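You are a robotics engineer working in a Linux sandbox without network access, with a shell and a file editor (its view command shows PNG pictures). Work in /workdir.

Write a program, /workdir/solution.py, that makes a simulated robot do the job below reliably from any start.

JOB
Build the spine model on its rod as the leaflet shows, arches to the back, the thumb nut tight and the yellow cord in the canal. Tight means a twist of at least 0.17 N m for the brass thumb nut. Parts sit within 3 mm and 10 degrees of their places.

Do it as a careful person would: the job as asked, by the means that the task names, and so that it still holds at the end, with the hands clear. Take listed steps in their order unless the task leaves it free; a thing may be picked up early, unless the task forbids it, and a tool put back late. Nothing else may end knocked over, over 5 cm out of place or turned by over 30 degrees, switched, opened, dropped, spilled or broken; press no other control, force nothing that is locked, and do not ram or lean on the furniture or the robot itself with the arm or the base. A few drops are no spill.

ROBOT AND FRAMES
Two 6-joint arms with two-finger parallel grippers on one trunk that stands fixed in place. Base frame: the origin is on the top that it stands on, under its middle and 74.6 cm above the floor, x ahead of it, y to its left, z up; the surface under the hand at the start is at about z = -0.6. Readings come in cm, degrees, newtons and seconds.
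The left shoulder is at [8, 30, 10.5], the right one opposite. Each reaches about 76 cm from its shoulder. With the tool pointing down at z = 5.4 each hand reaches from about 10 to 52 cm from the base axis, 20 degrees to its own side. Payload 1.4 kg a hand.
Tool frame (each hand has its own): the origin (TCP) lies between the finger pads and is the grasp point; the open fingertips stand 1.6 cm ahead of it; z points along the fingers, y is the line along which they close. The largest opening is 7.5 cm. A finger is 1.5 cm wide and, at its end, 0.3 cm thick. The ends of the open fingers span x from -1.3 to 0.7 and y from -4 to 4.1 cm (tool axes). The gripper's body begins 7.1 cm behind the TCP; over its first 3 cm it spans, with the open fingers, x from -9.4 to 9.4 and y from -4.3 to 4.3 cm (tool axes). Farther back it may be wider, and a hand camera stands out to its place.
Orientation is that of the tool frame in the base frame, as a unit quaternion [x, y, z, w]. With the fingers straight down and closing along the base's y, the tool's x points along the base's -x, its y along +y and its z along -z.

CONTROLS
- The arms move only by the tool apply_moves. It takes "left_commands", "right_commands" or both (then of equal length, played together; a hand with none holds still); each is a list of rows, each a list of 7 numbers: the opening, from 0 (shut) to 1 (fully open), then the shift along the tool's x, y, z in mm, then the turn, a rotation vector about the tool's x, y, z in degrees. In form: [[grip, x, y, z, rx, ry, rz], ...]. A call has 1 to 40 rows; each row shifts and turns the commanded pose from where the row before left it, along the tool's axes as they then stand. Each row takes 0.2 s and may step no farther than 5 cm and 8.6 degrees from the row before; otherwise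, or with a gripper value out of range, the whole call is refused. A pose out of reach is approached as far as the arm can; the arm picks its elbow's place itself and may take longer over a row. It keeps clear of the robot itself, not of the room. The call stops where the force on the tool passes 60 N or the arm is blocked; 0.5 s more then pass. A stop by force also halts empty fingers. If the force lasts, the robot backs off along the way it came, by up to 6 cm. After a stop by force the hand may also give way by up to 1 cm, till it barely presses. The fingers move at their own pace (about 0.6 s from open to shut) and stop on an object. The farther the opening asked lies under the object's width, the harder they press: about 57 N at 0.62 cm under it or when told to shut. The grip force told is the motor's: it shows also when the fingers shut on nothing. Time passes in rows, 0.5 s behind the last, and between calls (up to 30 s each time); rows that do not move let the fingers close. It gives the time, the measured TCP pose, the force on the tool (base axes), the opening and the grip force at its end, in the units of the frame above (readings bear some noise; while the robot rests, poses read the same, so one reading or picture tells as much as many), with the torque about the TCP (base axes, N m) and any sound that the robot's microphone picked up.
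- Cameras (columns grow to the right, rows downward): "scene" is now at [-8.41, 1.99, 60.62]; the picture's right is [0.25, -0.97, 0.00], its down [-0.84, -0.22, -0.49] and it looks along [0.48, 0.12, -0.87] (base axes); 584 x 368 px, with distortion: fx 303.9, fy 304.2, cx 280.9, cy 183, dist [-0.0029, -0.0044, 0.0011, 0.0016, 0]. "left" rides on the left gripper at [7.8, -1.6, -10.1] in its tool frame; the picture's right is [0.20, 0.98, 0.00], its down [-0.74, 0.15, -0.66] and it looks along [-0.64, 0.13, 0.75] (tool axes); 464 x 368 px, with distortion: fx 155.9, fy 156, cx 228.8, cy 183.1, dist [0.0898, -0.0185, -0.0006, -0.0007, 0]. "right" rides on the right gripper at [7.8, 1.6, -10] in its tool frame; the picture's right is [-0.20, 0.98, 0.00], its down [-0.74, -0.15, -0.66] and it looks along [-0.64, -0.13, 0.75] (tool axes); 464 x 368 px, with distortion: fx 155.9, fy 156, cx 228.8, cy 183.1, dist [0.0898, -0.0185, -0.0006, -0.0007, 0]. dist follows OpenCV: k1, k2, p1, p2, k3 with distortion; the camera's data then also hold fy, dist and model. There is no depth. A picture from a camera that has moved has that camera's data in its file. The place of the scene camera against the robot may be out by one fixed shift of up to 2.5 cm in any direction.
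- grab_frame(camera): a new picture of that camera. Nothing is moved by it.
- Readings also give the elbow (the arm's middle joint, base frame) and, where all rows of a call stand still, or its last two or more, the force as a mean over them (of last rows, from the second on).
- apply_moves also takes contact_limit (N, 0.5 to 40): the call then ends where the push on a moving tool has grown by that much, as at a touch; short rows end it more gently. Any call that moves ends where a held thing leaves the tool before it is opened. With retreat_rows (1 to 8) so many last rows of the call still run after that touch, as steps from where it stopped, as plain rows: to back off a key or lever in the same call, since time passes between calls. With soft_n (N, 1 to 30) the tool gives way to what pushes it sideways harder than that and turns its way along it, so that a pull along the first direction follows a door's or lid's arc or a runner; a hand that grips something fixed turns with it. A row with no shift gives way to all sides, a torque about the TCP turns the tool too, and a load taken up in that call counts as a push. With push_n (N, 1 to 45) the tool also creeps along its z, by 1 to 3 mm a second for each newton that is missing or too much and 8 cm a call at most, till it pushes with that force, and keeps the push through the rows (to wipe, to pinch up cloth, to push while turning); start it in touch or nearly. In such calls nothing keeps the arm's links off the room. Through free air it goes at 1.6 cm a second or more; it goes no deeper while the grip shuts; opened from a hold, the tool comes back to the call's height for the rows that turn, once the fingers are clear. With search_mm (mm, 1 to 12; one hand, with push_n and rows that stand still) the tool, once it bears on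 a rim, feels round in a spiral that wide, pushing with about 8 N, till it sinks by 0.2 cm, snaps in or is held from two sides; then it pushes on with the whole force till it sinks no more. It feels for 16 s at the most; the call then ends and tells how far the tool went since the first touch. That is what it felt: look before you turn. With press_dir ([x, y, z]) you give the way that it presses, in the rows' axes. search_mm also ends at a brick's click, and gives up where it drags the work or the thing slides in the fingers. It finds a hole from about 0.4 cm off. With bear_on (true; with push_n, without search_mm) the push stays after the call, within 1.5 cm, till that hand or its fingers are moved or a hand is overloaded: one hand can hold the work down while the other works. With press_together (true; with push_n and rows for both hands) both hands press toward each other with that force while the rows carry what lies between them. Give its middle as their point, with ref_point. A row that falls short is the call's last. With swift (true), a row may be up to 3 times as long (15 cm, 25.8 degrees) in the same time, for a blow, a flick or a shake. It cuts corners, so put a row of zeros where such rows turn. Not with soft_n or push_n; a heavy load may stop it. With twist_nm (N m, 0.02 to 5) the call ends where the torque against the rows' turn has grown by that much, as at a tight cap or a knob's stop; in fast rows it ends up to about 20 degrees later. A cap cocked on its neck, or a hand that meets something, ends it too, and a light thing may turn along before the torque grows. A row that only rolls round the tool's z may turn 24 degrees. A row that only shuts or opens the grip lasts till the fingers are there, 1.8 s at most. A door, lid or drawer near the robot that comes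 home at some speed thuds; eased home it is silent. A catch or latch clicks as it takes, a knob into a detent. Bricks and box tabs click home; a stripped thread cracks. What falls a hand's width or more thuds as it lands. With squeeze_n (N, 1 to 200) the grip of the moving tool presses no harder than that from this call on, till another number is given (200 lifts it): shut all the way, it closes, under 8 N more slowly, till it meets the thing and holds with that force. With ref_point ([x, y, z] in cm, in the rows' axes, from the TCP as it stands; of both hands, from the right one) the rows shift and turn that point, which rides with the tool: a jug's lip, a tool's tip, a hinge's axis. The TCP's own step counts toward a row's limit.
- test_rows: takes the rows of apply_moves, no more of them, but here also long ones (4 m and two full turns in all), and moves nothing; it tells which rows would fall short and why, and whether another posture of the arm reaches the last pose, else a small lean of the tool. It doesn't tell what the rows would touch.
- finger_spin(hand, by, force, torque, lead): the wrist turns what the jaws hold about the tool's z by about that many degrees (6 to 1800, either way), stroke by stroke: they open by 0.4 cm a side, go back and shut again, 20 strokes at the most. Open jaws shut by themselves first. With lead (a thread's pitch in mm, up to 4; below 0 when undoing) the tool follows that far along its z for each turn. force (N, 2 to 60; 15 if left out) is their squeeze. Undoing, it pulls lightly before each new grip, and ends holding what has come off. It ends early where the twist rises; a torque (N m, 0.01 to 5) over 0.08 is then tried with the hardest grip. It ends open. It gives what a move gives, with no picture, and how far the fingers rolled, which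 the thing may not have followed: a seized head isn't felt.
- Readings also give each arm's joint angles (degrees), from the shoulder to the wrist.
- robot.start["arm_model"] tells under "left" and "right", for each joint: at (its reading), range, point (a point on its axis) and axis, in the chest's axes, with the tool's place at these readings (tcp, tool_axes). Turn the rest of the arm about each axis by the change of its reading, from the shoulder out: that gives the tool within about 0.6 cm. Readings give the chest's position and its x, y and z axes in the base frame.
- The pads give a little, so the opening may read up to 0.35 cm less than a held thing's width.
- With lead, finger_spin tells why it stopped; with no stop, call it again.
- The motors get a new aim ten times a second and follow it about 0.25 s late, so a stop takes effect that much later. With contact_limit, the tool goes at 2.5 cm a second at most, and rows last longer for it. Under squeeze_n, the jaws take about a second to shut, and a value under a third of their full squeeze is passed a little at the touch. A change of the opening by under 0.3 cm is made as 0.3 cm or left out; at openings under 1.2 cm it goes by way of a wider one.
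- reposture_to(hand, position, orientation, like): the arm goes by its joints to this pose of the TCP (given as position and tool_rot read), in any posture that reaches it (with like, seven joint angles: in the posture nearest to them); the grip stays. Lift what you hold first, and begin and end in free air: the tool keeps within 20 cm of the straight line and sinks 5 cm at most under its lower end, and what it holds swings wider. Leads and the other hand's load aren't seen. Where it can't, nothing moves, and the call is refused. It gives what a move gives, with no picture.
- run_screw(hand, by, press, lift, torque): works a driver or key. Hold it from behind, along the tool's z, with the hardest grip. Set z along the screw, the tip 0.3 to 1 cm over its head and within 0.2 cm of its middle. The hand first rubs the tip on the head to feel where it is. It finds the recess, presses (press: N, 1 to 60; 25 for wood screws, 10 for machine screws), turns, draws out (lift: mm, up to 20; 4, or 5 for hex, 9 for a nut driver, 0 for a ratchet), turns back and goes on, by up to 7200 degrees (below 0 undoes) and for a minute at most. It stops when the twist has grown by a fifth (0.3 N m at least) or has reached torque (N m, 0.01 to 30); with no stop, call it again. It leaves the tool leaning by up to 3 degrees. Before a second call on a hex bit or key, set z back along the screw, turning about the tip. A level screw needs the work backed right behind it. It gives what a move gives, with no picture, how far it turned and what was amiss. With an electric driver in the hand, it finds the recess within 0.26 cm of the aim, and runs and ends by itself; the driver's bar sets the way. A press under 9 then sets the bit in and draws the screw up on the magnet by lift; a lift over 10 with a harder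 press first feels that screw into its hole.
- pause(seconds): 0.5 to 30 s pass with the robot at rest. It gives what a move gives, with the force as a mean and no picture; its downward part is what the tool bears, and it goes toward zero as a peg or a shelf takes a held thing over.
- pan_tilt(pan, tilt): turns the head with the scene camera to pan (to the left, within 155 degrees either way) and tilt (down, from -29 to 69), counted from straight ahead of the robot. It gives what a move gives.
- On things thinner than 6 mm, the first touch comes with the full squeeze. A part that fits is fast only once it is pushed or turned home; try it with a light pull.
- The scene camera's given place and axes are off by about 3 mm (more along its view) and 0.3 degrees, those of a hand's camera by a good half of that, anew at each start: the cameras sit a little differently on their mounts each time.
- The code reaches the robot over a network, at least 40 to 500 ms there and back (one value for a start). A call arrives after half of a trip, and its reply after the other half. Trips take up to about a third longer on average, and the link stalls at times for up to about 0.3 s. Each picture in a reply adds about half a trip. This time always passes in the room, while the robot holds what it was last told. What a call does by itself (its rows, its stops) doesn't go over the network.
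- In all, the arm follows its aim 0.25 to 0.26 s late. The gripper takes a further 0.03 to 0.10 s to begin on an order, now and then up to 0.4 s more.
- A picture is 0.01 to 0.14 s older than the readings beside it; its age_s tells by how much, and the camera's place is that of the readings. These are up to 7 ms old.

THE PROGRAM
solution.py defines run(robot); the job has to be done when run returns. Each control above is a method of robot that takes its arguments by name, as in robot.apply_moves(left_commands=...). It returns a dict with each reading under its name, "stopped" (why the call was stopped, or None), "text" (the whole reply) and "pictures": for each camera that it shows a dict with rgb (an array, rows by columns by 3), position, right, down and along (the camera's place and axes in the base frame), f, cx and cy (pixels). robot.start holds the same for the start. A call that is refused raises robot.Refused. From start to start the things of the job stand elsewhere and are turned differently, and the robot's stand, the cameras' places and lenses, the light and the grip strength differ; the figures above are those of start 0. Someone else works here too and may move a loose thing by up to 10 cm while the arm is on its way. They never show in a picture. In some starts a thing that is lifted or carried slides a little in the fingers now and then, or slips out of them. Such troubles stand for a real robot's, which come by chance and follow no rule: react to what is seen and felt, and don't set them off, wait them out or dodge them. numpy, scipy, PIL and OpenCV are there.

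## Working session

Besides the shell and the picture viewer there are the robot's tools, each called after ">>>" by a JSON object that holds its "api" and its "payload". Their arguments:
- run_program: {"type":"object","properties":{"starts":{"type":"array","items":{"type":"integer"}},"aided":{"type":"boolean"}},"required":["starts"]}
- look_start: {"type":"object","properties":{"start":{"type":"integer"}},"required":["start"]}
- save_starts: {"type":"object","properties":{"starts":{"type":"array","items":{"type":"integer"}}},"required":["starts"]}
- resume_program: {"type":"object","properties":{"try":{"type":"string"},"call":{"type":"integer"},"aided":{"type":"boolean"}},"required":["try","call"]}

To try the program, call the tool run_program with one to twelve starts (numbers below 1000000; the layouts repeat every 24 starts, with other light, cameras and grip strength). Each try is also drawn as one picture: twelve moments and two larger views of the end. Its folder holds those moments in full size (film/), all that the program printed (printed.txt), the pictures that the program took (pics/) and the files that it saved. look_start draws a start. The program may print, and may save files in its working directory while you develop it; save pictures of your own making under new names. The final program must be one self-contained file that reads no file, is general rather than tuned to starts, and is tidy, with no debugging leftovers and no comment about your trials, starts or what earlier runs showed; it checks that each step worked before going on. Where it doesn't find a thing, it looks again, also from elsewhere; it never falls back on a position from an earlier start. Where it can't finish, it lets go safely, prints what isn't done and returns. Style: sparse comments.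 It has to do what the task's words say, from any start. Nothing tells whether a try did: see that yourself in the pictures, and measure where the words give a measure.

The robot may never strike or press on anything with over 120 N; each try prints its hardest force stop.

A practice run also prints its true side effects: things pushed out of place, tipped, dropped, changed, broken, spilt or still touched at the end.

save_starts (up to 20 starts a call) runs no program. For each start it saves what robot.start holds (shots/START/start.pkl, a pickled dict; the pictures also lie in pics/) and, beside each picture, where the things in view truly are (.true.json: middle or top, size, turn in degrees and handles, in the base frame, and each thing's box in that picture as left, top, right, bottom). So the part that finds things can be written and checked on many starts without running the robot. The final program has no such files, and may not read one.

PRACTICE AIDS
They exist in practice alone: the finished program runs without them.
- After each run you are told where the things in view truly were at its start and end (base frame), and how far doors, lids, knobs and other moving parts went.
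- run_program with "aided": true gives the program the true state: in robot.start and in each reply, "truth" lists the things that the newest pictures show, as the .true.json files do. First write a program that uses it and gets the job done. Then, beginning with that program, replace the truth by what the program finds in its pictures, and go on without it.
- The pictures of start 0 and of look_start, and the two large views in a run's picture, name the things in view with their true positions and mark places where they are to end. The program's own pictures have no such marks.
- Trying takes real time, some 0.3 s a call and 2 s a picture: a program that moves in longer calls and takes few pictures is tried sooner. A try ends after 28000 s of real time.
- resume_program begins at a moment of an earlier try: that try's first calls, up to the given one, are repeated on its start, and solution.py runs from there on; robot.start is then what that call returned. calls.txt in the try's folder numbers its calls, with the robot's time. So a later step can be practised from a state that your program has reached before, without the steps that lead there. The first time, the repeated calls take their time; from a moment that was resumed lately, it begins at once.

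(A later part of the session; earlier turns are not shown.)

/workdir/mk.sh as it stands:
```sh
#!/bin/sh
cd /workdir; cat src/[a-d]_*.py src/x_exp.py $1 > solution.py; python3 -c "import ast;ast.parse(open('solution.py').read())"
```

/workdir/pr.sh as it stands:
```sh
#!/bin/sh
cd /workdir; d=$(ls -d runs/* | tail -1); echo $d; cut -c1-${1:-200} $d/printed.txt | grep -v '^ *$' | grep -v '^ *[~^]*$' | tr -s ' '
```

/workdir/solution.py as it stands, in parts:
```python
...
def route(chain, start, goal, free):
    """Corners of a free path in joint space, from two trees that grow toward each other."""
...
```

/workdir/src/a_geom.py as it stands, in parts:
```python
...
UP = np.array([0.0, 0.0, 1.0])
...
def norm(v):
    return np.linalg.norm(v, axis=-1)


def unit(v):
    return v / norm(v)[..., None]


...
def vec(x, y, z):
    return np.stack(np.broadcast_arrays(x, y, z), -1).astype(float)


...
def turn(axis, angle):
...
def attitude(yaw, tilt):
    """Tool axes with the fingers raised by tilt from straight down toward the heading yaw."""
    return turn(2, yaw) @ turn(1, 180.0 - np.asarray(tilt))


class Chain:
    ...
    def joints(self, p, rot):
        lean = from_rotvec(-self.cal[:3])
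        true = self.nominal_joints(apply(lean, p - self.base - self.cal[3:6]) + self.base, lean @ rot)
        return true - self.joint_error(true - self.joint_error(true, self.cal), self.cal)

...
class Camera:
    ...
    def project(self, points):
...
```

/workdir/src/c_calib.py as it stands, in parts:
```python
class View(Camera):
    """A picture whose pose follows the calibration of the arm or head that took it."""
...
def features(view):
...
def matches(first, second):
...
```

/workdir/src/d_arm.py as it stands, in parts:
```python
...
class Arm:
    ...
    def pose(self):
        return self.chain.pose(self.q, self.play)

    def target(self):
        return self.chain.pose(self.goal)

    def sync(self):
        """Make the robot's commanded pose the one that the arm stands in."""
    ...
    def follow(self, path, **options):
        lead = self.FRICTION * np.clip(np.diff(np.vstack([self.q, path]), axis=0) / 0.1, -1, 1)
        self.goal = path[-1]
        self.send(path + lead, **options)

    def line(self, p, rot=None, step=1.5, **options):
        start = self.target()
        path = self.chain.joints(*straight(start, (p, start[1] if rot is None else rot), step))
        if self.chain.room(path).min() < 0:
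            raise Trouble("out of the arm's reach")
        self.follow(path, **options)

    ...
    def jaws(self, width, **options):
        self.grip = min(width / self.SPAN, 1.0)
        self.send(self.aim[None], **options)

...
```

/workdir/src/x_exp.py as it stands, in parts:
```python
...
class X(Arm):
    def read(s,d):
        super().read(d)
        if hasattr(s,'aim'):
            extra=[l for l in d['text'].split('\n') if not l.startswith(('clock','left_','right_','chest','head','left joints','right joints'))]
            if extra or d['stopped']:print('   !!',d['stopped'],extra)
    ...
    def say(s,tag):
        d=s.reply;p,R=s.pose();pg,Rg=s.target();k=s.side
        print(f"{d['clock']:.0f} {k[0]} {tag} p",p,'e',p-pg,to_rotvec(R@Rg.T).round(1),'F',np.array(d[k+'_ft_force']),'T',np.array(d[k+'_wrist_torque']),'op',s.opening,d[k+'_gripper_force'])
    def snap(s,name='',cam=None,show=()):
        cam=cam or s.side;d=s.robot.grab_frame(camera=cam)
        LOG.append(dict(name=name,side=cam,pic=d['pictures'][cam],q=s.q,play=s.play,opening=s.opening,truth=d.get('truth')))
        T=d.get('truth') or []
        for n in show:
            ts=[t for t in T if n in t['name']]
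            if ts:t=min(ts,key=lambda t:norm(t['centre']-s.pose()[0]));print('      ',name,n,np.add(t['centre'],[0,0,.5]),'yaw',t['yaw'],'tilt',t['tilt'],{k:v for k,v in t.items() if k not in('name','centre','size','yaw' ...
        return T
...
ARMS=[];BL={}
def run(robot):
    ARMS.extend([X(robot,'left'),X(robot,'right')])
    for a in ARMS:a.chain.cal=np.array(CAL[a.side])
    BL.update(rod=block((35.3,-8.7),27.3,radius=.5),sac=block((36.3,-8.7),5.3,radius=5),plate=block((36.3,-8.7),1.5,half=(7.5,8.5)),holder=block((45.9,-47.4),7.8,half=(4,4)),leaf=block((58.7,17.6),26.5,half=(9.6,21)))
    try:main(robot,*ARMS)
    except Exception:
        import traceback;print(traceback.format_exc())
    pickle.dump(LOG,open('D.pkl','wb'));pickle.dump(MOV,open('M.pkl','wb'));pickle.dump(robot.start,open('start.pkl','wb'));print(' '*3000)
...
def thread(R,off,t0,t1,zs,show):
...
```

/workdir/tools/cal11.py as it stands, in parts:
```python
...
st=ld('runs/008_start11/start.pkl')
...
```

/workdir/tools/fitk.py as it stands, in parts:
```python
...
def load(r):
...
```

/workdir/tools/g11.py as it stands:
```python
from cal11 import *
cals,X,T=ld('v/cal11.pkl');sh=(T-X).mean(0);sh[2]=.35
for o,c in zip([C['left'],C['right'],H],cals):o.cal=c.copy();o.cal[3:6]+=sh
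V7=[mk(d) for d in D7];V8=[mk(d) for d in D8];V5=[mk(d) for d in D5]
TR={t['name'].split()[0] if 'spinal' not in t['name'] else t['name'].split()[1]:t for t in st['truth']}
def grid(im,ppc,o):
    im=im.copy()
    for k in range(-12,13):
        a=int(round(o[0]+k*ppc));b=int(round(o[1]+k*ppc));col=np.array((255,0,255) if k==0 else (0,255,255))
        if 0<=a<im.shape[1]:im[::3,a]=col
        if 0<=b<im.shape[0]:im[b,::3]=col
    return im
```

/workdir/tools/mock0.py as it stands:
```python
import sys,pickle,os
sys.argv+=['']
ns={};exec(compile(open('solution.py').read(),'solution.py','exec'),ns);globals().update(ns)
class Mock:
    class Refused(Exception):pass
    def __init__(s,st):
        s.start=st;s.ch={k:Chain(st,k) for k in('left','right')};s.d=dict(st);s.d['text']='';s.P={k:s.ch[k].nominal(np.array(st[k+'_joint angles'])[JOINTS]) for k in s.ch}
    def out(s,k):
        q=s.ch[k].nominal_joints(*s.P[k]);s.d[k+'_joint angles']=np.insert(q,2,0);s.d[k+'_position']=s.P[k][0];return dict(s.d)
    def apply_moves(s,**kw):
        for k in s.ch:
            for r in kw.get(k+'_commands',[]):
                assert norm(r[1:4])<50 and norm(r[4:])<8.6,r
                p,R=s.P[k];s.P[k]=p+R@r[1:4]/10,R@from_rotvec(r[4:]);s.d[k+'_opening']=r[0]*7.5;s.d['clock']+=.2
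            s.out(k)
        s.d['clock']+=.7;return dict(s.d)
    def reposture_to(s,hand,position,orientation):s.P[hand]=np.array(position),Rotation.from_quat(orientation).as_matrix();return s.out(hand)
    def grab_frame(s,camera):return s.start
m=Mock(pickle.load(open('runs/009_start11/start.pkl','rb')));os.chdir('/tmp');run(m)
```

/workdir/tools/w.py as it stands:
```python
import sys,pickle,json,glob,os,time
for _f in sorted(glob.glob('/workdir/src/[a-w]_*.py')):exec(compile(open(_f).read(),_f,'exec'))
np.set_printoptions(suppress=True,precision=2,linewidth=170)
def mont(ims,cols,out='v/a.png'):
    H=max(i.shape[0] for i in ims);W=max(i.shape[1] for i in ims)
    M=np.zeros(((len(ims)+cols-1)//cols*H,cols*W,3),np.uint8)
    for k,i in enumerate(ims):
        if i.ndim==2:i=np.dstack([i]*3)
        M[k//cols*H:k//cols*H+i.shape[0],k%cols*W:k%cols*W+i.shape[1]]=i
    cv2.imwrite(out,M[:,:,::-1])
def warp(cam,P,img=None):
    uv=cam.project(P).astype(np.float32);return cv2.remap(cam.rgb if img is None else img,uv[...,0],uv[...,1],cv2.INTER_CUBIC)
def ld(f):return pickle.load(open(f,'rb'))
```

```bash
cd /workdir && ./pr.sh 330 | grep -v "stand .36.3 -8.7 13.7. yaw -88.0 tilt 0" | grep -v ' low p\| shut p' | sed 's/\[\[36.3, -8.7, 13.2\]\]//'
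```

```text
runs/016_start11
 up purple [18. 1.2 5.8] yaw -98.0 tilt 1 {}
 put purple [23.9 5.9 1.1] yaw -20.0 tilt 0 {}
 up purple [23.8 5.6 5.6] yaw -21.0 tilt 1 {}
(-0.6, 0) hover [-0.65 0.05 27.57] true [37.3, -8.6, 28.2] -89.0 0 end [-0.35 0.18 27.27] out [1.7, 4.0, 5.5] 
(-0.45, 0) hover [-0.39 0.2 27.58] true [37.5, -8.5, 28.2] -89.0 0 end [-0.37 0.13 27.25] out [1.3, 0.2, 4.0] 
(-0.3, 0) hover [-0.3 0.02 27.52] true [37.7, -8.7, 28.2] -89.0 0 end [-0.1 0.2 26.75] IN [2.2, 2.3, 2.5] 
(-0.15, 0) hover [-0.22 -0.14 27.69] true [37.7, -8.8, 28.3] -89.0 0 end [-0.07 -0.02 26.41] IN [1.1, 1.9, 1.6] 
(0, 0) hover [-0.06 0.06 27.3 ] true [37.8, -8.6, 27.9] -89.0 1 end [-0.1 0.07 26.41] IN [0.7, 1.9, 2.0] 
(0.15, 0) hover [ 0.11 -0.03 27.59] true [38.0, -8.7, 28.2] -89.0 0 end [ 0.07 -0.05 26.27] IN [0.3, 1.4, -0.7] 
(0.3, 0) hover [ 0.23 -0.04 27.31] true [38.2, -8.7, 27.9] -89.0 1 end [ 0.25 -0.03 27.21] out [-1.1, 1.5, 3.8] 
(0, -0.6) hover [ 0.15 -0.35 27.58] true [38.0, -8.9, 28.2] -89.0 0 end [ 0.1 -0.31 27. ] out [0.1, 1.8, 3.1] 
(0, -0.45) hover [-0.11 -0.45 27.34] true [37.9, -9.1, 27.9] -89.0 1 end [ 0.05 -0.24 26.98] out [0.4, 1.0, 3.1] 
(0, -0.3) hover [ 0.03 -0.31 27.36] true [38.0, -9.0, 28.0] -89.0 1 end [ 0.03 -0.21 26.35] IN [2.1, 2.5, 3.1] 
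(0, 0.3) hover [ 0. 0.43 27.57] true [37.9, -8.2, 28.1] -89.0 1 end [-0.07 0.19 26.3 ] IN [1.7, 2.2, 0.7] 
(0, 0.45) hover [-0. 0.49 27.32] true [37.9, -8.1, 27.9] -89.0 1 end [ 0.26 0.72 27.26] out [0.4, 0.9, 4.7] 
154 r over p [34.01 -8.87 29.8 ] e [-0.11 -0.06 -0.36] [-0.3 0.5 -0. ] F [0.8 3.4 3.4] T [-0.09 0.03 0.03] op 4.07 24.4
158 r over p [34.05 -8.82 29.96] e [-0.07 -0.01 -0.21] [-0.4 0.5 0.1] F [0.7 3.6 3.8] T [ 0.01 0.01 -0.03] op 4.07 24.5
 over purple [37.8 -8.6 28.7] yaw -89.0 tilt 1 {}
159 r on p [34.11 -8.78 28.09] e [-0.01 0.03 -0.28] [-0.3 0.4 -0. ] F [1. 2.4 1.9] T [-0.05 0.03 -0.03] op 4.07 24.0
 on purple [37.9 -8.6 26.8] yaw -89.0 tilt 1 {}
160 r pivot p [34.06 -8.78 27.08] e [-0.06 0.03 -0.28] [-0.3 0.3 0. ] F [-0.2 -0.9 -1.3] T [0.06 0.04 0.01] op 4.07 24.7
161 r z23.5 p [34.09 -8.8 25.59] e [-0.03 0.01 -0.28] [-0.4 0.4 0. ] F [2.5 2.3 2.5] T [-0.04 0.06 -0.01] op 4.07 24.2
 slide purple [37.9 -8.6 24.3] yaw -89.0 tilt 1 {}
162 r z22 p [34.07 -8.74 24.13] e [-0.05 0.07 -0.23] [-0.5 0.5 0. ] F [2.4 1.9 1.4] T [-0.01 0.05 0.03] op 4.07 24.3
 slide purple [37.9 -8.6 22.8] yaw -89.0 tilt 1 {}
164 r z20 p [34.05 -8.77 22.11] e [-0.07 0.04 -0.26] [-0.4 0.4 -0. ] F [2.1 1.8 0.9] T [-0.01 0.07 -0.02] op 4.07 24.0
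 slide purple [37.9 -8.7 20.8] yaw -89.0 tilt 1 {}
165 r z17 p [34.1 -8.79 19.02] e [-0.02 0.02 -0.34] [-0.5 0.4 -0.1] F [0.9 2.5 1.2] T [-0.05 0.03 -0.04] op 4.07 24.7
 slide purple [37.9 -8.7 17.7] yaw -89.0 tilt 1 {}
167 r z14 p [34.13 -8.87 16.11] e [ 0.01 -0.06 -0.26] [-0.2 0. -0.1] F [0.3 3.4 2.6] T [ 0.01 -0.15 -0.05] op 4.07 24.4
 slide purple [37.9 -8.7 14.9] yaw -89.0 tilt 0 {}
168 r z11 p [34.14 -8.85 13.78] e [ 0.02 -0.05 0.42] [-0. -1. -0.2] F [-2. -0.8 2.2] T [-0.11 -0.2 -0.04] op 4.07 24.1
 slide purple [37.9 -8.6 12.7] yaw -89.0 tilt 1 {}
170 r z8 p [34.15 -8.82 11. ] e [ 0.03 -0.01 0.63] [-0.2 -1.2 -0.3] F [-6.1 -2.2 3.5] T [ 0.2 -0.8 0. ] op 4.07 24.5
 slide purple [37.9 -8.6 9.9] yaw -89.0 tilt 1 {}
171 r z6.2 p [34.12 -8.79 9.04] e [0. 0.02 0.47] [ 0.1 -1.1 -0.1] F [-1.6 0.4 2.8] T [-0.02 -0.24 0.02] op 4.07 24.5
 slide purple [37.9 -8.6 7.9] yaw -89.0 tilt 1 {}
172 r z5.6 p [34.11 -8.78 8.45] e [-0.01 0.02 0.49] [ 0.2 -1.1 -0.1] F [-3.6 1. 3.3] T [-0.12 -0.4 -0.01] op 4.07 24.4
 slide purple [37.9 -8.6 7.4] yaw -89.0 tilt 1 {}
 open purple [37.9 -8.6 6.7] yaw -88.0 tilt 3 {}
 away purple [37.9 -8.6 6.7] yaw -88.0 tilt 3 {}
 shut collar [ 35.1 -39.6 0.5] yaw -14.0 tilt 0 {}
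 up collar [ 34.9 -39.7 5.3] yaw -14.0 tilt 0 {}
(-0.45, 0) hover [-0.53 -0.07 27.6 ] true [34.5, -8.9, 27.5] 6.0 0 end [-0.39 0.08 27.3 ] out [0.0, 1.7, 4.9] 
(-0.3, 0) hover [-0.22 0.09 27.59] true [34.8, -8.8, 27.5] 6.0 0 end [-0.13 0.14 27.31] out [0.4, 1.8, 4.2] 
(-0.15, 0) hover [-0.09 -0.09 27.53] true [34.9, -8.9, 27.5] 6.0 0 end [ 0. 0.14 26.41] IN [1.9, 1.3, 2.7] 
(0, 0) hover [ 0.13 0.18 27.7 ] true [35.1, -8.7, 27.6] 6.0 0 end [ 0.04 0.02 26.5 ] IN [1.5, 0.8, 2.6] 
(0.15, 0) hover [ 0.13 0.06 27.54] true [35.1, -8.8, 27.4] 6.0 0 end [ 0.15 0.09 27.23] out [0.6, 2.2, 7.1] 
(0.3, 0) hover [ 0.39 0.1 27.34] true [35.4, -8.7, 27.3] 6.0 0 end [ 0.41 0.17 27.31] out [1.7, 2.4, 5.2] 
(0, -0.45) hover [-0.01 -0.48 27.53] true [34.9, -9.3, 27.4] 6.0 0 end [ 0.05 -0.38 27.3 ] out [0.2, 1.4, 5.5] 
(0, -0.3) hover [-0.08 -0.32 27.48] true [34.9, -9.1, 27.4] 6.0 0 end [ 0.02 -0.24 27.29] out [1.0, 1.2, 4.4] 
(0, 0.3) hover [ 0.08 0.47 27.56] true [35.1, -8.4, 27.5] 6.0 0 end [ 0.09 0.44 27.31] out [0.6, 0.4, 5.3] 
(0, 0.45) hover [ 0.01 0.45 27.53] true [35.0, -8.3, 27.4] 6.0 0 end [ 0. 0.47 27.3 ] out [-0.7, -0.9, 2.2] 
280 r over p [34.28 -8.74 29.78] e [-0.05 0.18 0.1 ] [-0.1 0.4 0.2] F [2. 3.5 3.8] T [-0.01 0.04 -0.01] op 2.09 49.9
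281 r over p [34.34 -8.95 29.69] e [ 0.02 -0.03 0.01] [ 0.1 0.2 -0.2] F [1.4 1.3 2.7] T [0.01 0.04 0.02] op 2.09 49.9
 over collar [35. -8.8 28.2] yaw 6.0 tilt 0 {}
283 r on p [34.36 -8.87 27.9 ] e [0.04 0.05 0.02] [ 0.1 0.1 -0.1] F [1.8 1.7 2.6] T [-0.06 0.06 0.01] op 2.09 49.5
 on collar [35. -8.8 26.4] yaw 6.0 tilt 0 {}
284 r pivot p [34.35 -8.87 26.86] e [ 0.02 0.06 -0.02] [ 0.1 0.1 -0.1] F [2.3 0. 0.8] T [0. 0.05 0.02] op 2.09 49.5
285 r z24.6 p [34.36 -8.9 26.49] e [0.04 0.03 0. ] [ 0.2 -0. -0.1] F [2. 2.4 2.8] T [0. 0.03 0. ] op 2.09 50.2
 slide collar [35. -8.8 25. ] yaw 6.0 tilt 0 {}
286 r z24 p [34.37 -8.8 26.22] e [0.04 0.12 0.34] [ 0.3 -0.3 -0.1] F [1.5 1.8 2.9] T [-0.01 0.01 0.02] op 2.09 50.3
 slide collar [35. -8.7 24.8] yaw 6.0 tilt 0 {}
286 r z23.5 p [34.33 -8.85 26.19] e [0.01 0.08 0.81] [ 1. -1.1 0.3] F [2.2 2.3 5.4] T [-0.03 0.04 -0.03] op 2.09 50.3
 slide collar [35. -8.7 24.8] yaw 6.0 tilt 1 {}
 away collar [35. -8.7 24.8] yaw 2.0 tilt 2 {}
 shut nut [ 28.6 -23.8 0.7] yaw -179.0 tilt 0 {}
 up nut [ 28.5 -23.8 5.3] yaw -179.0 tilt 1 {}
 put nut [ 35.1 -39.6 0.7] yaw 148.0 tilt 0 {}
 shut nut [ 35. -39.7 0.7] yaw 147.0 tilt 0 {}
 up nut [ 34.9 -39.7 5.4] yaw 147.0 tilt 1 {}
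(-0.45, 0) hover [-0.51 0.02 27.49] true [34.4, -8.8, 27.6] 167.0 0 end [-0.47 0.02 27.29] out [0.2, 1.5, 4.6] 
(-0.3, 0) hover [-0.19 0.12 27.51] true [34.7, -8.7, 27.7] 167.0 0 end [-0.21 0.08 27.3 ] out [0.5, 1.0, 4.8] 
(-0.15, 0) hover [-0.14 0.02 27.55] true [34.8, -8.8, 27.7] 167.0 0 end [-0.09 0.1 27.31] out [0.5, 1.6, 4.8] 
(0, 0) hover [ 0.05 0.04 27.3 ] true [35.0, -8.8, 27.4] 167.0 0 end [ 0.11 0.13 26.51] IN [1.8, 2.1, 1.6] 
(0.15, 0) hover [ 0.15 -0.01 27.48] true [35.1, -8.8, 27.6] 166.0 0 end [ 0.09 0.09 26.32] IN [0.0, 0.1, 1.5] 
(0.3, 0) hover [ 0.22 -0.08 27.71] true [35.2, -8.9, 27.9] 166.0 1 end [ 0.31 -0.07 27.33] out [-0.3, 1.7, 5.4] 
(0, -0.45) hover [-0. -0.43 27.57] true [35.0, -9.3, 27.7] 166.0 1 end [-0.01 -0.45 27.32] out [0.7, 0.5, 5.4] 
(0, -0.3) hover [-0.02 -0.31 27.52] true [34.9, -9.1, 27.7] 166.0 1 end [-0.09 -0.32 27.3 ] out [-0.2, 0.2, 3.4] 
(0, 0.3) hover [-0.03 0.33 27.56] true [35.0, -8.5, 27.7] 165.0 0 end [ 0.02 0.33 27.32] out [0.7, 1.5, 4.9] 
(0, 0.45) hover [-0.13 0.39 27.61] true [34.8, -8.4, 27.8] 166.0 0 end [-0. 0.48 27.34] out [0.9, 1.6, 4.1] 
OFF [np.float64(0.9050653684982369), np.float64(0.0372857208499995), np.float64(1.9668358956754968)] AIM [np.float64(46.45736790539083), np.float64(4.81105773256422), np.float64(64.0600403717393), np.float64(76.47834422287305), np.float64(116.623299109605), np.float64(36.783581856638065)]
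406 r over p [34.07 -8.78 30.04] e [-0.19 0.15 0.17] [-0.3 0.3 -0. ] F [2.2 3. 3.7] T [-0.06 0.06 -0.02] op 2.28 50.3
410 r over p [34.08 -9.01 30.02] e [-0.17 -0.08 0.15] [-0.2 0.2 0.3] F [-0.8 -1.5 -2.8] T [ 0.04 -0.04 0.03] op 2.28 50.0
 over nut [34.8 -8.9 28.6] yaw 166.0 tilt 0 {}
411 r on p [34.31 -8.84 28.38] e [0.06 0.09 0.32] [ 0.1 -0.1 0.1] F [1.8 3.1 4.5] T [-0.25 0.18 -0.02] op 2.28 49.3
 on nut [35. -8.7 27. ] yaw 165.0 tilt 0 {}
 on stand [36.2 -8.7 13.7] yaw -88.0 tilt 0 {}
412 r pivot p [34.38 -8.96 28.27] e [ 0.12 -0.03 1.2 ] [ 0.7 -1.6 0.4] F [1.3 3.7 7.2] T [-0.65 0.38 -0.01] op 2.28 49.7
413 r z24.6 p [34.36 -8.93 28.24] e [0.1 0. 1.57] [ 0.8 -2.3 0.4] F [ 0.6 2.9 11. ] T [-0.76 0.49 0.08] op 2.28 50.3
 slide nut [35. -8.7 27. ] yaw 165.0 tilt 0 {}
 slide stand [36.2 -8.7 13.7] yaw -88.0 tilt 0 {}
```

```bash
cd /workdir
tail -5 runs/016_start11/calls.txt
python3 - <<'E'
s=open('src/x_exp.py').read()
s=s.replace("def run(robot):\n","def run(robot):\n    if 'arm_model' not in robot.start:print('no arm_model');robot.start['arm_model']=pickle.load(open('/workdir/runs/009_start11/start.pkl','rb'))['arm_model']\n")
open('src/x_exp.py','w').write(s)
E
cat > e12.py <<'E'
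def main(robot,L,R):
    off=np.array([.905,.037,1.967]);p,Q=R.pose();c=p+Q@off;print(c)
    R.aim=R.goal=R.chain.joints(p-UP*1.57,attitude(2,42));R.grip=0;R.line(p);R.say('relax');R.jaws(4);R.sync();R.snap('open',show=['nut','stand'])
    def arc(a,b,dz=0,**kw):
        y=np.linspace(a,b,int(abs(a-b)/6)+2)[1:];T=attitude(y,42);R.follow(R.chain.joints(c+UP*dz-T@off,T),**kw)
    arc(2,-6)
    for k in range(26):
        arc(-6,78);R.jaws(0,squeeze_n=25);e0=R.pose()[0]-R.target()[0];t0=R.reply['right_wrist_torque'][2]
        try:arc(78,-6,-.1,**({'twist_nm':.1} if k>1 else {}))
        except Trouble as e:print(e)
        e1=R.pose()[0]-R.target()[0];d=R.reply;R.jaws(3.7);tr=R.snap();t=[t for t in tr if 'nut' in t['name']];s=[(t['centre'],t['yaw'],t['tilt']) for t in tr if 'stand' in t['name']]
        print(k,round(d['clock']),e0,e1,d['right_ft_force'],t0,d['right_wrist_torque'][2],[(t['centre'],t['yaw'],t['tilt']) for t in t],s)
        if t:c[2]=t[0]['centre'][2]+.5-.7
E
./mk.sh e12.py; python3 tools/mock0.py | grep -A12 "tight\|Trace" | cut -c1-200 | head -40
```

```text
452 411.4 s apply_moves
453 411.4 s grab_frame
454 412.3 s apply_moves
455 413.1 s apply_moves
456 413.2 s grab_frame
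Traceback (most recent call last):
  File "solution.py", line 571, in run
    try:main(robot,*ARMS)
        ~~~~^^^^^^^^^^^^^
  File "solution.py", line 613, in main
    arc(2,-6)
    ~~~^^^^^^
  File "solution.py", line 612, in arc
    y=np.linspace(a,b,int(abs(a-b)/6)+2)[1:];T=attitude(y,42);R.follow(R.chain.joints(c+UP*dz-T@off,T),**kw)
                                                              ~~~~~~~~^^^^^^^^^^^^^^^^^^^^^^^^^^^^^^^^^^^^^^
  File "solution.py", line 497, in follow
    self.send(path + lead, **options)
    ~~~~~~~~~^^^^^^^^^^^^^^^^^^^^^^^^
```

>>> {"api": "resume_program", "payload": {"try": "016_start11", "call": 455, "aided": true}}

```text
start 11: the program ran to its end; ended at 720 s after 136 calls; force stops 0; side effects: none; picture: runs/017_start11/film.png
truly, at the start (base frame, cm): spinal disc middle [21.2, -10.0, -0.1], turned -29.0 degrees; red tipped vertebra middle [41.5, 21.5, 0.8], turned -84.0 degrees; spinal disc middle [45.1, -21.2, -0.1], turned 75.0 degrees; orange tipped vertebra middle [11.4, 13.5, 0.8], turned 126.0 degrees; yellow tipped vertebra middle [26.0, 25.5, 0.8], turned -125.0 degrees; spinal disc middle [37.2, -29.9, -0.1], turned -5.0 degrees; green tipped vertebra middle [41.0, 9.7, 0.7], turned -63.0 degrees; spinal disc middle [21.0, -23.5, -0.1], turned -42.0 degrees; blue tipped vertebra middle [40.0, 35.5, 0.7], turned -109.0 degrees; spinal disc middle [49.3, -12.6, -0.1], turned 71.0 degrees; purple tipped vertebra middle [18.0, 1.3, 0.6], turned -98.0 degrees; black collar middle [35.0, -39.7, 0.0], turned -14.0 degrees; spinal cord model middle [50.6, -32.0, 0.3], turned 148.0 degrees; brass thumb nut middle [28.6, -23.8, 0.2], turned -179.0 degrees; cord holder middle [45.9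, -47.4, 3.4], turned -88.0 degrees; leaflet middle [58.7, 17.6, 12.8], turned -91.0 degrees
truly, at the end (base frame, cm): spinal disc middle [21.2, -10.0, -0.1], turned -29.0 degrees; red tipped vertebra middle [41.5, 21.5, 0.8], turned -84.0 degrees; spinal disc middle [45.1, -21.2, -0.1], turned 75.0 degrees; orange tipped vertebra middle [11.4, 13.5, 0.8], turned 126.0 degrees; spinal disc middle [15.8, -36.0, -0.1], turned 131.0 degrees; yellow tipped vertebra middle [26.0, 25.5, 0.8], turned -125.0 degrees; spinal disc middle [37.2, -29.9, -0.1], turned -5.0 degrees; green tipped vertebra middle [41.0, 9.7, 0.7], turned -63.0 degrees; spinal disc middle [21.0, -23.5, -0.1], turned -42.0 degrees; blue tipped vertebra middle [40.0, 35.5, 0.7], turned -109.0 degrees; spinal disc middle [49.3, -12.6, -0.1], turned 71.0 degrees; purple tipped vertebra middle [37.9, -8.6, 6.2], turned -88.0 degrees; black collar middle [35.0, -8.7, 24.3], turned 2.0 degrees; spinal cord model middle [50.6, -32.0, 0.3], turned 148.0 degrees; brass thumb nut middle [35.0, -8.7, 25.9], turned -177.0 degrees; spine stand middle [36.2, -8.7, 13.2], turned -88.0 degrees
```

```bash
cd /workdir && ./pr.sh 250
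```

```text
runs/017_start11
[35.05 -8.78 26.21]
414 r relax p [34.34 -8.81 28.31] e [0.02 0.06 0.06] [ 0.5 -0.8 -0.6] F [-2.2 -2.1 -5.2] T [ 0.24 -0.27 0.04] op 2.28 50.3
 open nut [35. -8.7 27. ] yaw 163.0 tilt 0 {}
 open stand [36.2 -8.7 13.7] yaw -88.0 tilt 0 {}
0 426 [ 0.06 0.09 -0.13] [ 0.16 0.04 -0.04] [-0.4, -3.0, -0.9] -0.03 0.04 [([35.0, -8.7, 26.4], 79.0, 0)] [([36.2, -8.7, 13.2], -88.0, 0)]
1 436 [ 0.01 -0.13 -0.02] [-0. -0.01 0.05] [-0.3, -0.4, 0.7] -0.05 -0.01 [([35.0, -8.7, 26.4], -5.0, 0)] [([36.2, -8.7, 13.2], -88.0, 0)]
2 448 [ 0.02 -0.11 -0.06] [-0.01 0.05 0.01] [-0.9, -3.1, 0.9] -0.07 0.03 [([35.0, -8.7, 26.4], -89.0, 0)] [([36.2, -8.7, 13.2], -88.0, 0)]
3 460 [ 0.01 0.06 -0.06] [0.08 0.06 0.02] [-1.0, -4.3, 0.4] -0.03 0.06 [([35.0, -8.7, 26.4], -172.0, 0)] [([36.2, -8.7, 13.2], -88.0, 0)]
4 470 [ 0.02 0.04 -0.04] [0.1 0.04 0.01] [-0.7, -2.8, 0.6] 0.03 0.08 [([35.0, -8.7, 26.3], 105.0, 0)] [([36.2, -8.7, 13.2], -88.0, 0)]
5 483 [ 0.02 -0.03 0.09] [0.05 0.03 0.19] [-0.6, -1.9, 0.2] 0.02 0.08 [([35.0, -8.7, 26.3], 20.0, 0)] [([36.2, -8.7, 13.2], -88.0, 0)]
6 495 [ 0.02 -0.09 -0.09] [-0.01 0.04 -0.01] [-1.1, -4.3, 0.3] -0.07 0.11 [([35.0, -8.7, 26.3], -65.0, 0)] [([36.2, -8.7, 13.2], -88.0, 0)]
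7 507 [ 0.02 -0.04 -0.01] [0.05 0.04 0.07] [-2.2, -4.5, 0.9] 0.0 0.09 [([35.0, -8.7, 26.3], -150.0, 0)] [([36.2, -8.7, 13.2], -88.0, 0)]
8 519 [ 0.04 -0.07 0.03] [-0.02 0.04 0.1 ] [0.6, -2.8, 0.1] -0.01 0.1 [([35.0, -8.7, 26.2], 126.0, 0)] [([36.2, -8.7, 13.2], -88.0, 0)]
9 531 [-0.01 -0.04 -0.1 ] [ 0.01 0.05 -0.03] [-1.3, -3.5, 0.9] -0.04 0.06 [([35.0, -8.7, 26.2], 43.0, 0)] [([36.2, -8.7, 13.2], -88.0, 0)]
10 542 [ 0.02 -0.08 -0.03] [-0.02 0.06 0.03] [1.6, -0.3, 0.8] -0.02 0.07 [([35.0, -8.7, 26.2], -40.0, 0)] [([36.2, -8.7, 13.2], -88.0, 0)]
11 554 [-0. -0.15 -0.07] [-0.07 0.04 -0.02] [0.1, -1.0, -0.2] -0.04 0.09 [([35.0, -8.7, 26.2], -122.0, 0)] [([36.2, -8.7, 13.2], -88.0, 0)]
12 566 [-0.01 0.02 0. ] [0.04 0.04 0.08] [-1.2, -3.3, 0.2] -0.01 0.12 [([35.0, -8.7, 26.2], 154.0, 0)] [([36.2, -8.7, 13.2], -88.0, 0)]
13 578 [-0.02 -0.11 0.07] [-0.06 0.04 0.16] [-0.6, -1.7, 0.1] -0.03 0.08 [([35.0, -8.7, 26.1], 69.0, 0)] [([36.2, -8.7, 13.2], -88.0, 0)]
14 589 [ 0. -0.09 -0.03] [-0.04 0.05 0.03] [-1.2, -2.5, 0.2] -0.05 0.04 [([35.0, -8.7, 26.1], -15.0, 0)] [([36.2, -8.7, 13.2], -88.0, 0)]
15 601 [-0.05 -0.1 0.02] [-0.05 0.01 0.07] [-0.9, -4.4, -0.2] 0.02 0.12 [([35.0, -8.7, 26.1], -99.0, 0)] [([36.2, -8.7, 13.2], -88.0, 0)]
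16 613 [ 0. -0.1 0.05] [-0.04 0.04 0.09] [-0.2, -2.3, 0.2] -0.06 0.09 [([35.0, -8.7, 26.1], 178.0, 0)] [([36.2, -8.7, 13.2], -88.0, 0)]
17 624 [ 0.01 -0.1 -0.02] [-0.05 0.03 0.07] [0.4, -1.9, -0.6] -0.06 0.08 [([35.0, -8.7, 26.0], 95.0, 0)] [([36.2, -8.7, 13.2], -88.0, 0)]
18 636 [ 0.01 -0.11 0.08] [-0.04 0.04 0.13] [1.6, -1.1, 0.1] -0.07 0.14 [([35.0, -8.7, 26.0], 13.0, 0)] [([36.2, -8.7, 13.2], -88.0, 0)]
19 648 [ 0.01 -0.15 0.07] [-0.09 0.04 0.1 ] [-1.6, -4.0, 0.3] -0.05 0.15 [([35.0, -8.7, 26.0], -71.0, 0)] [([36.2, -8.7, 13.2], -88.0, 0)]
20 660 [-0. -0.16 0.01] [-0.07 0.06 0.08] [-1.3, -2.6, -0.2] -0.02 0.12 [([35.0, -8.7, 26.0], -155.0, 0)] [([36.2, -8.7, 13.2], -88.0, 0)]
21 672 [-0.03 -0.21 -0.06] [-0.13 0.03 -0. ] [-1.1, -2.0, 0.0] -0.02 0.07 [([35.0, -8.7, 25.9], 120.0, 0)] [([36.2, -8.7, 13.2], -88.0, 0)]
22 683 [-0.07 -0.14 0.12] [-0.12 0.02 0.18] [0.5, -1.9, 0.6] 0.0 0.06 [([35.0, -8.7, 25.9], 37.0, 0)] [([36.2, -8.7, 13.2], -88.0, 0)]
23 696 [-0.04 -0.29 -0.03] [-0.2 0.03 0.04] [-1.3, -1.8, 0.1] -0.04 0.04 [([35.0, -8.7, 25.9], -46.0, 0)] [([36.2, -8.7, 13.2], -88.0, 0)]
24 708 [-0.07 -0.26 -0.06] [-0.22 0.06 -0.02] [0.1, -3.4, 0.6] -0.05 0.08 [([35.0, -8.7, 25.9], -128.0, 0)] [([36.2, -8.7, 13.2], -88.0, 0)]
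 !! stopped in row 10 (right hand): the torque grew by the amount asked; the commanded pose is now the measured one ['stopped in row 10 (right hand): the torque grew by the amount asked; the commanded pose is now the measured one']
the right arm stopped: stopped in row 10 (right hand): the torque grew by the amount asked; the commanded pose is now the measured one
25 719 [-0.05 -0.28 -0.06] [ 0.04 -0.06 0. ] [-1.2, 0.0, 0.0] -0.1 -0.06 [([35.0, -8.7, 25.9], -177.0, 0)] [([36.2, -8.7, 13.2], -88.0, 0)]
```

```bash
cd /workdir
cat > tools/shots.py <<'E'
from w import *
def truth(n):
    T=[]
    for c in('scene','left','right'):
        j=json.load(open(f'shots/{n}/pics/000_{c}.true.json'))
        for t in (j if isinstance(j,list) else j['things']):
            if not any(u['centre']==t['centre'] for u in T):T.append(dict(t,cam=c))
    return T
E
cat > /tmp/a.py <<'E'
import sys;sys.path.insert(0,'tools')
from shots import *
names=['red','orange','yellow','green','blue','purple','disc','collar','nut','cord model','holder','stand']
ims=[]
for n in range(24):
    T=truth(n);im=ld(f'shots/{n}/start.pkl')['pictures']['scene']['rgb']
    for k in names:
        t=[t for t in T if k in t['name'] and t['cam']=='scene']
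        if not t:ims.append(np.zeros((80,80,3),np.uint8));continue
        l,u,r,b=t[0]['box'];s=int(max(r-l,b-u,12)*1.2)
        ims.append(cv2.resize(cv2.getRectSubPix(im,(s,s),((l+r)/2,(u+b)/2)),(80,80),interpolation=cv2.INTER_CUBIC))
mont(ims,24)
E
python3 /tmp/a.py
```

```text
Traceback (most recent call last):
  File "/tmp/a.py", line 10, in <module>
    l,u,r,b=t[0]['box'];s=int(max(r-l,b-u,12)*1.2)
            ~~~~^^^^^^^
KeyError: 'box'
```

View /workdir/v/a.png

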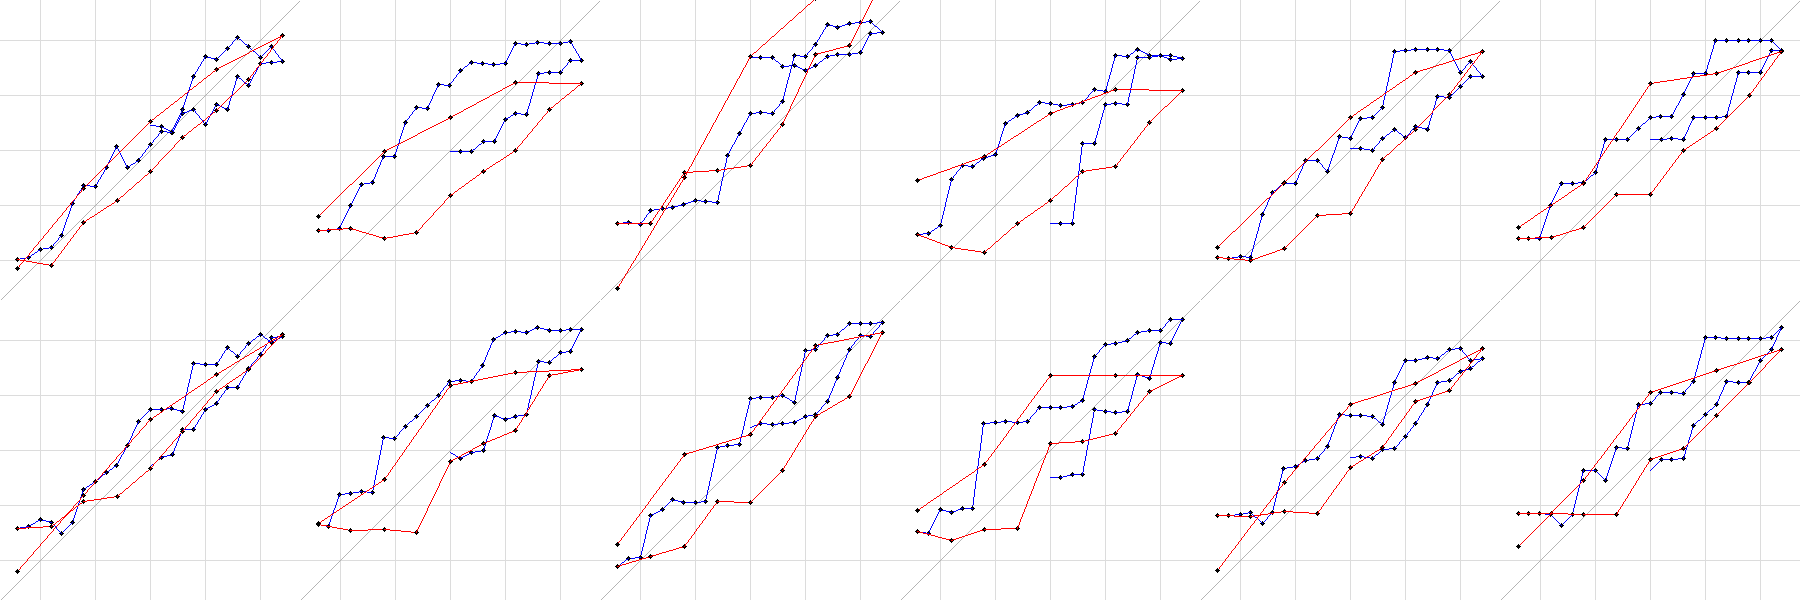

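```bash
cd /workdir && sed -i 's/sh\[2\]=.35/sh[2]=.28;sh[0]+=.1;sh[1]+=.05/' tools/g11.py && cat > /tmp/a.py <<'E'
import sys;sys.path.insert(0,'tools')
from g11 import *
VV=V5[::2]+V7[:26]+V8[:25];F=[features(v) for v in VV];X=[]
for i,j in itertools.combinations(range(len(VV)),2):
    u,v=VV[i],VV[j]
    if u.rot[:,2]@v.rot[:,2]<.5:continue
    a,b=matches(F[i],F[j])
    if len(a)<16:continue
    a=a@u.rot.T;b=b@v.rot.T;n=np.cross(a,b);t=v.p-u.p;s=np.sum(np.cross(t,b)*n,1)/np.sum(n*n,1);ok=(abs(unit(n)@t)<.003*s)&(norm(n)>.2)&(s>5)
    X.append((u.p+a*s[:,None])[ok])
X=np.vstack(X);L=(X-[58.7,17.6,0])@turn(2,-1);L=L[(abs(L[:,1])<21)&(abs(L[:,0])<10)&(L[:,2]>2)&(L[:,2]<27)]
for z in range(2,27,4):print(z+2,np.median(L[(L[:,2]>z)&(L[:,2]<z+4)],0))
K=X[(X[:,1]<-70)&(X[:,1]>-110)&(X[:,0]<80)&(X[:,0]>-20)];print(len(K),np.percentile(K,[5,25,50,75,95],axis=0).T)
def side(v,c,half,ppc,zc):
    d=unit((c-v.p)*[1,1,0]);r=np.cross(d,UP);g=np.arange(-half,half,1/ppc);x,y=np.meshgrid(g,-g)
    return grid(warp(v,c*[1,1,0]+x[...,None]*r+(y[...,None]+zc)*UP),ppc,(half*ppc,(half+zc)*ppc))
def top(v,c,yaw,half,ppc):
    g=np.arange(-half,half,1/ppc);x,y=np.meshgrid(g,-g);return grid(warp(v,c+vec(x,y,0)@turn(2,yaw).T),ppc,(half*ppc,)*2)
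S=View(st['pictures']['scene'],H);c=vec(36.3,-8.7,1.6)
h=vec(45.9,-47.4,0);b=max(V5+V8[:25],key=lambda v:-norm(v.p-h)-100*(abs(v.project(h+UP*3)-[230,110])>[190,100]).any());print(b.p)
mont([top(S,c,-88,10,22),top(V8[13],c,-88,10,22),top(V8[24],c,-88,10,22),top(V8[14],vec(35.05,-8.74,5.6),-88,5,44),top(V8[24],vec(35.05,-8.74,5.6),-88,5,44),side(b,h,10,22,2),top(S,h+UP*7.8,-88,10,22),V8[17].rgb[::-1,::-1][:,:440]],4)
E
python3 /tmp/a.py
```

```text
4 [-7.43 -6.62  4.09]
8 [-5.07 -6.57  8.01]
12 [-2.99 -1.27 11.68]
16 [-0.52  0.82 16.09]
20 [ 1.54 -7.66 19.52]
24 [ 3.68 -2.8  23.22]
28 [ 5.18  5.69 26.05]
1 [[ -2.38  -2.38  -2.38  -2.38  -2.38]
 [-76.17 -76.17 -76.17 -76.17 -76.17]
 [  4.89   4.89   4.89   4.89   4.89]]
[ 26.21 -34.49   7.73]
```

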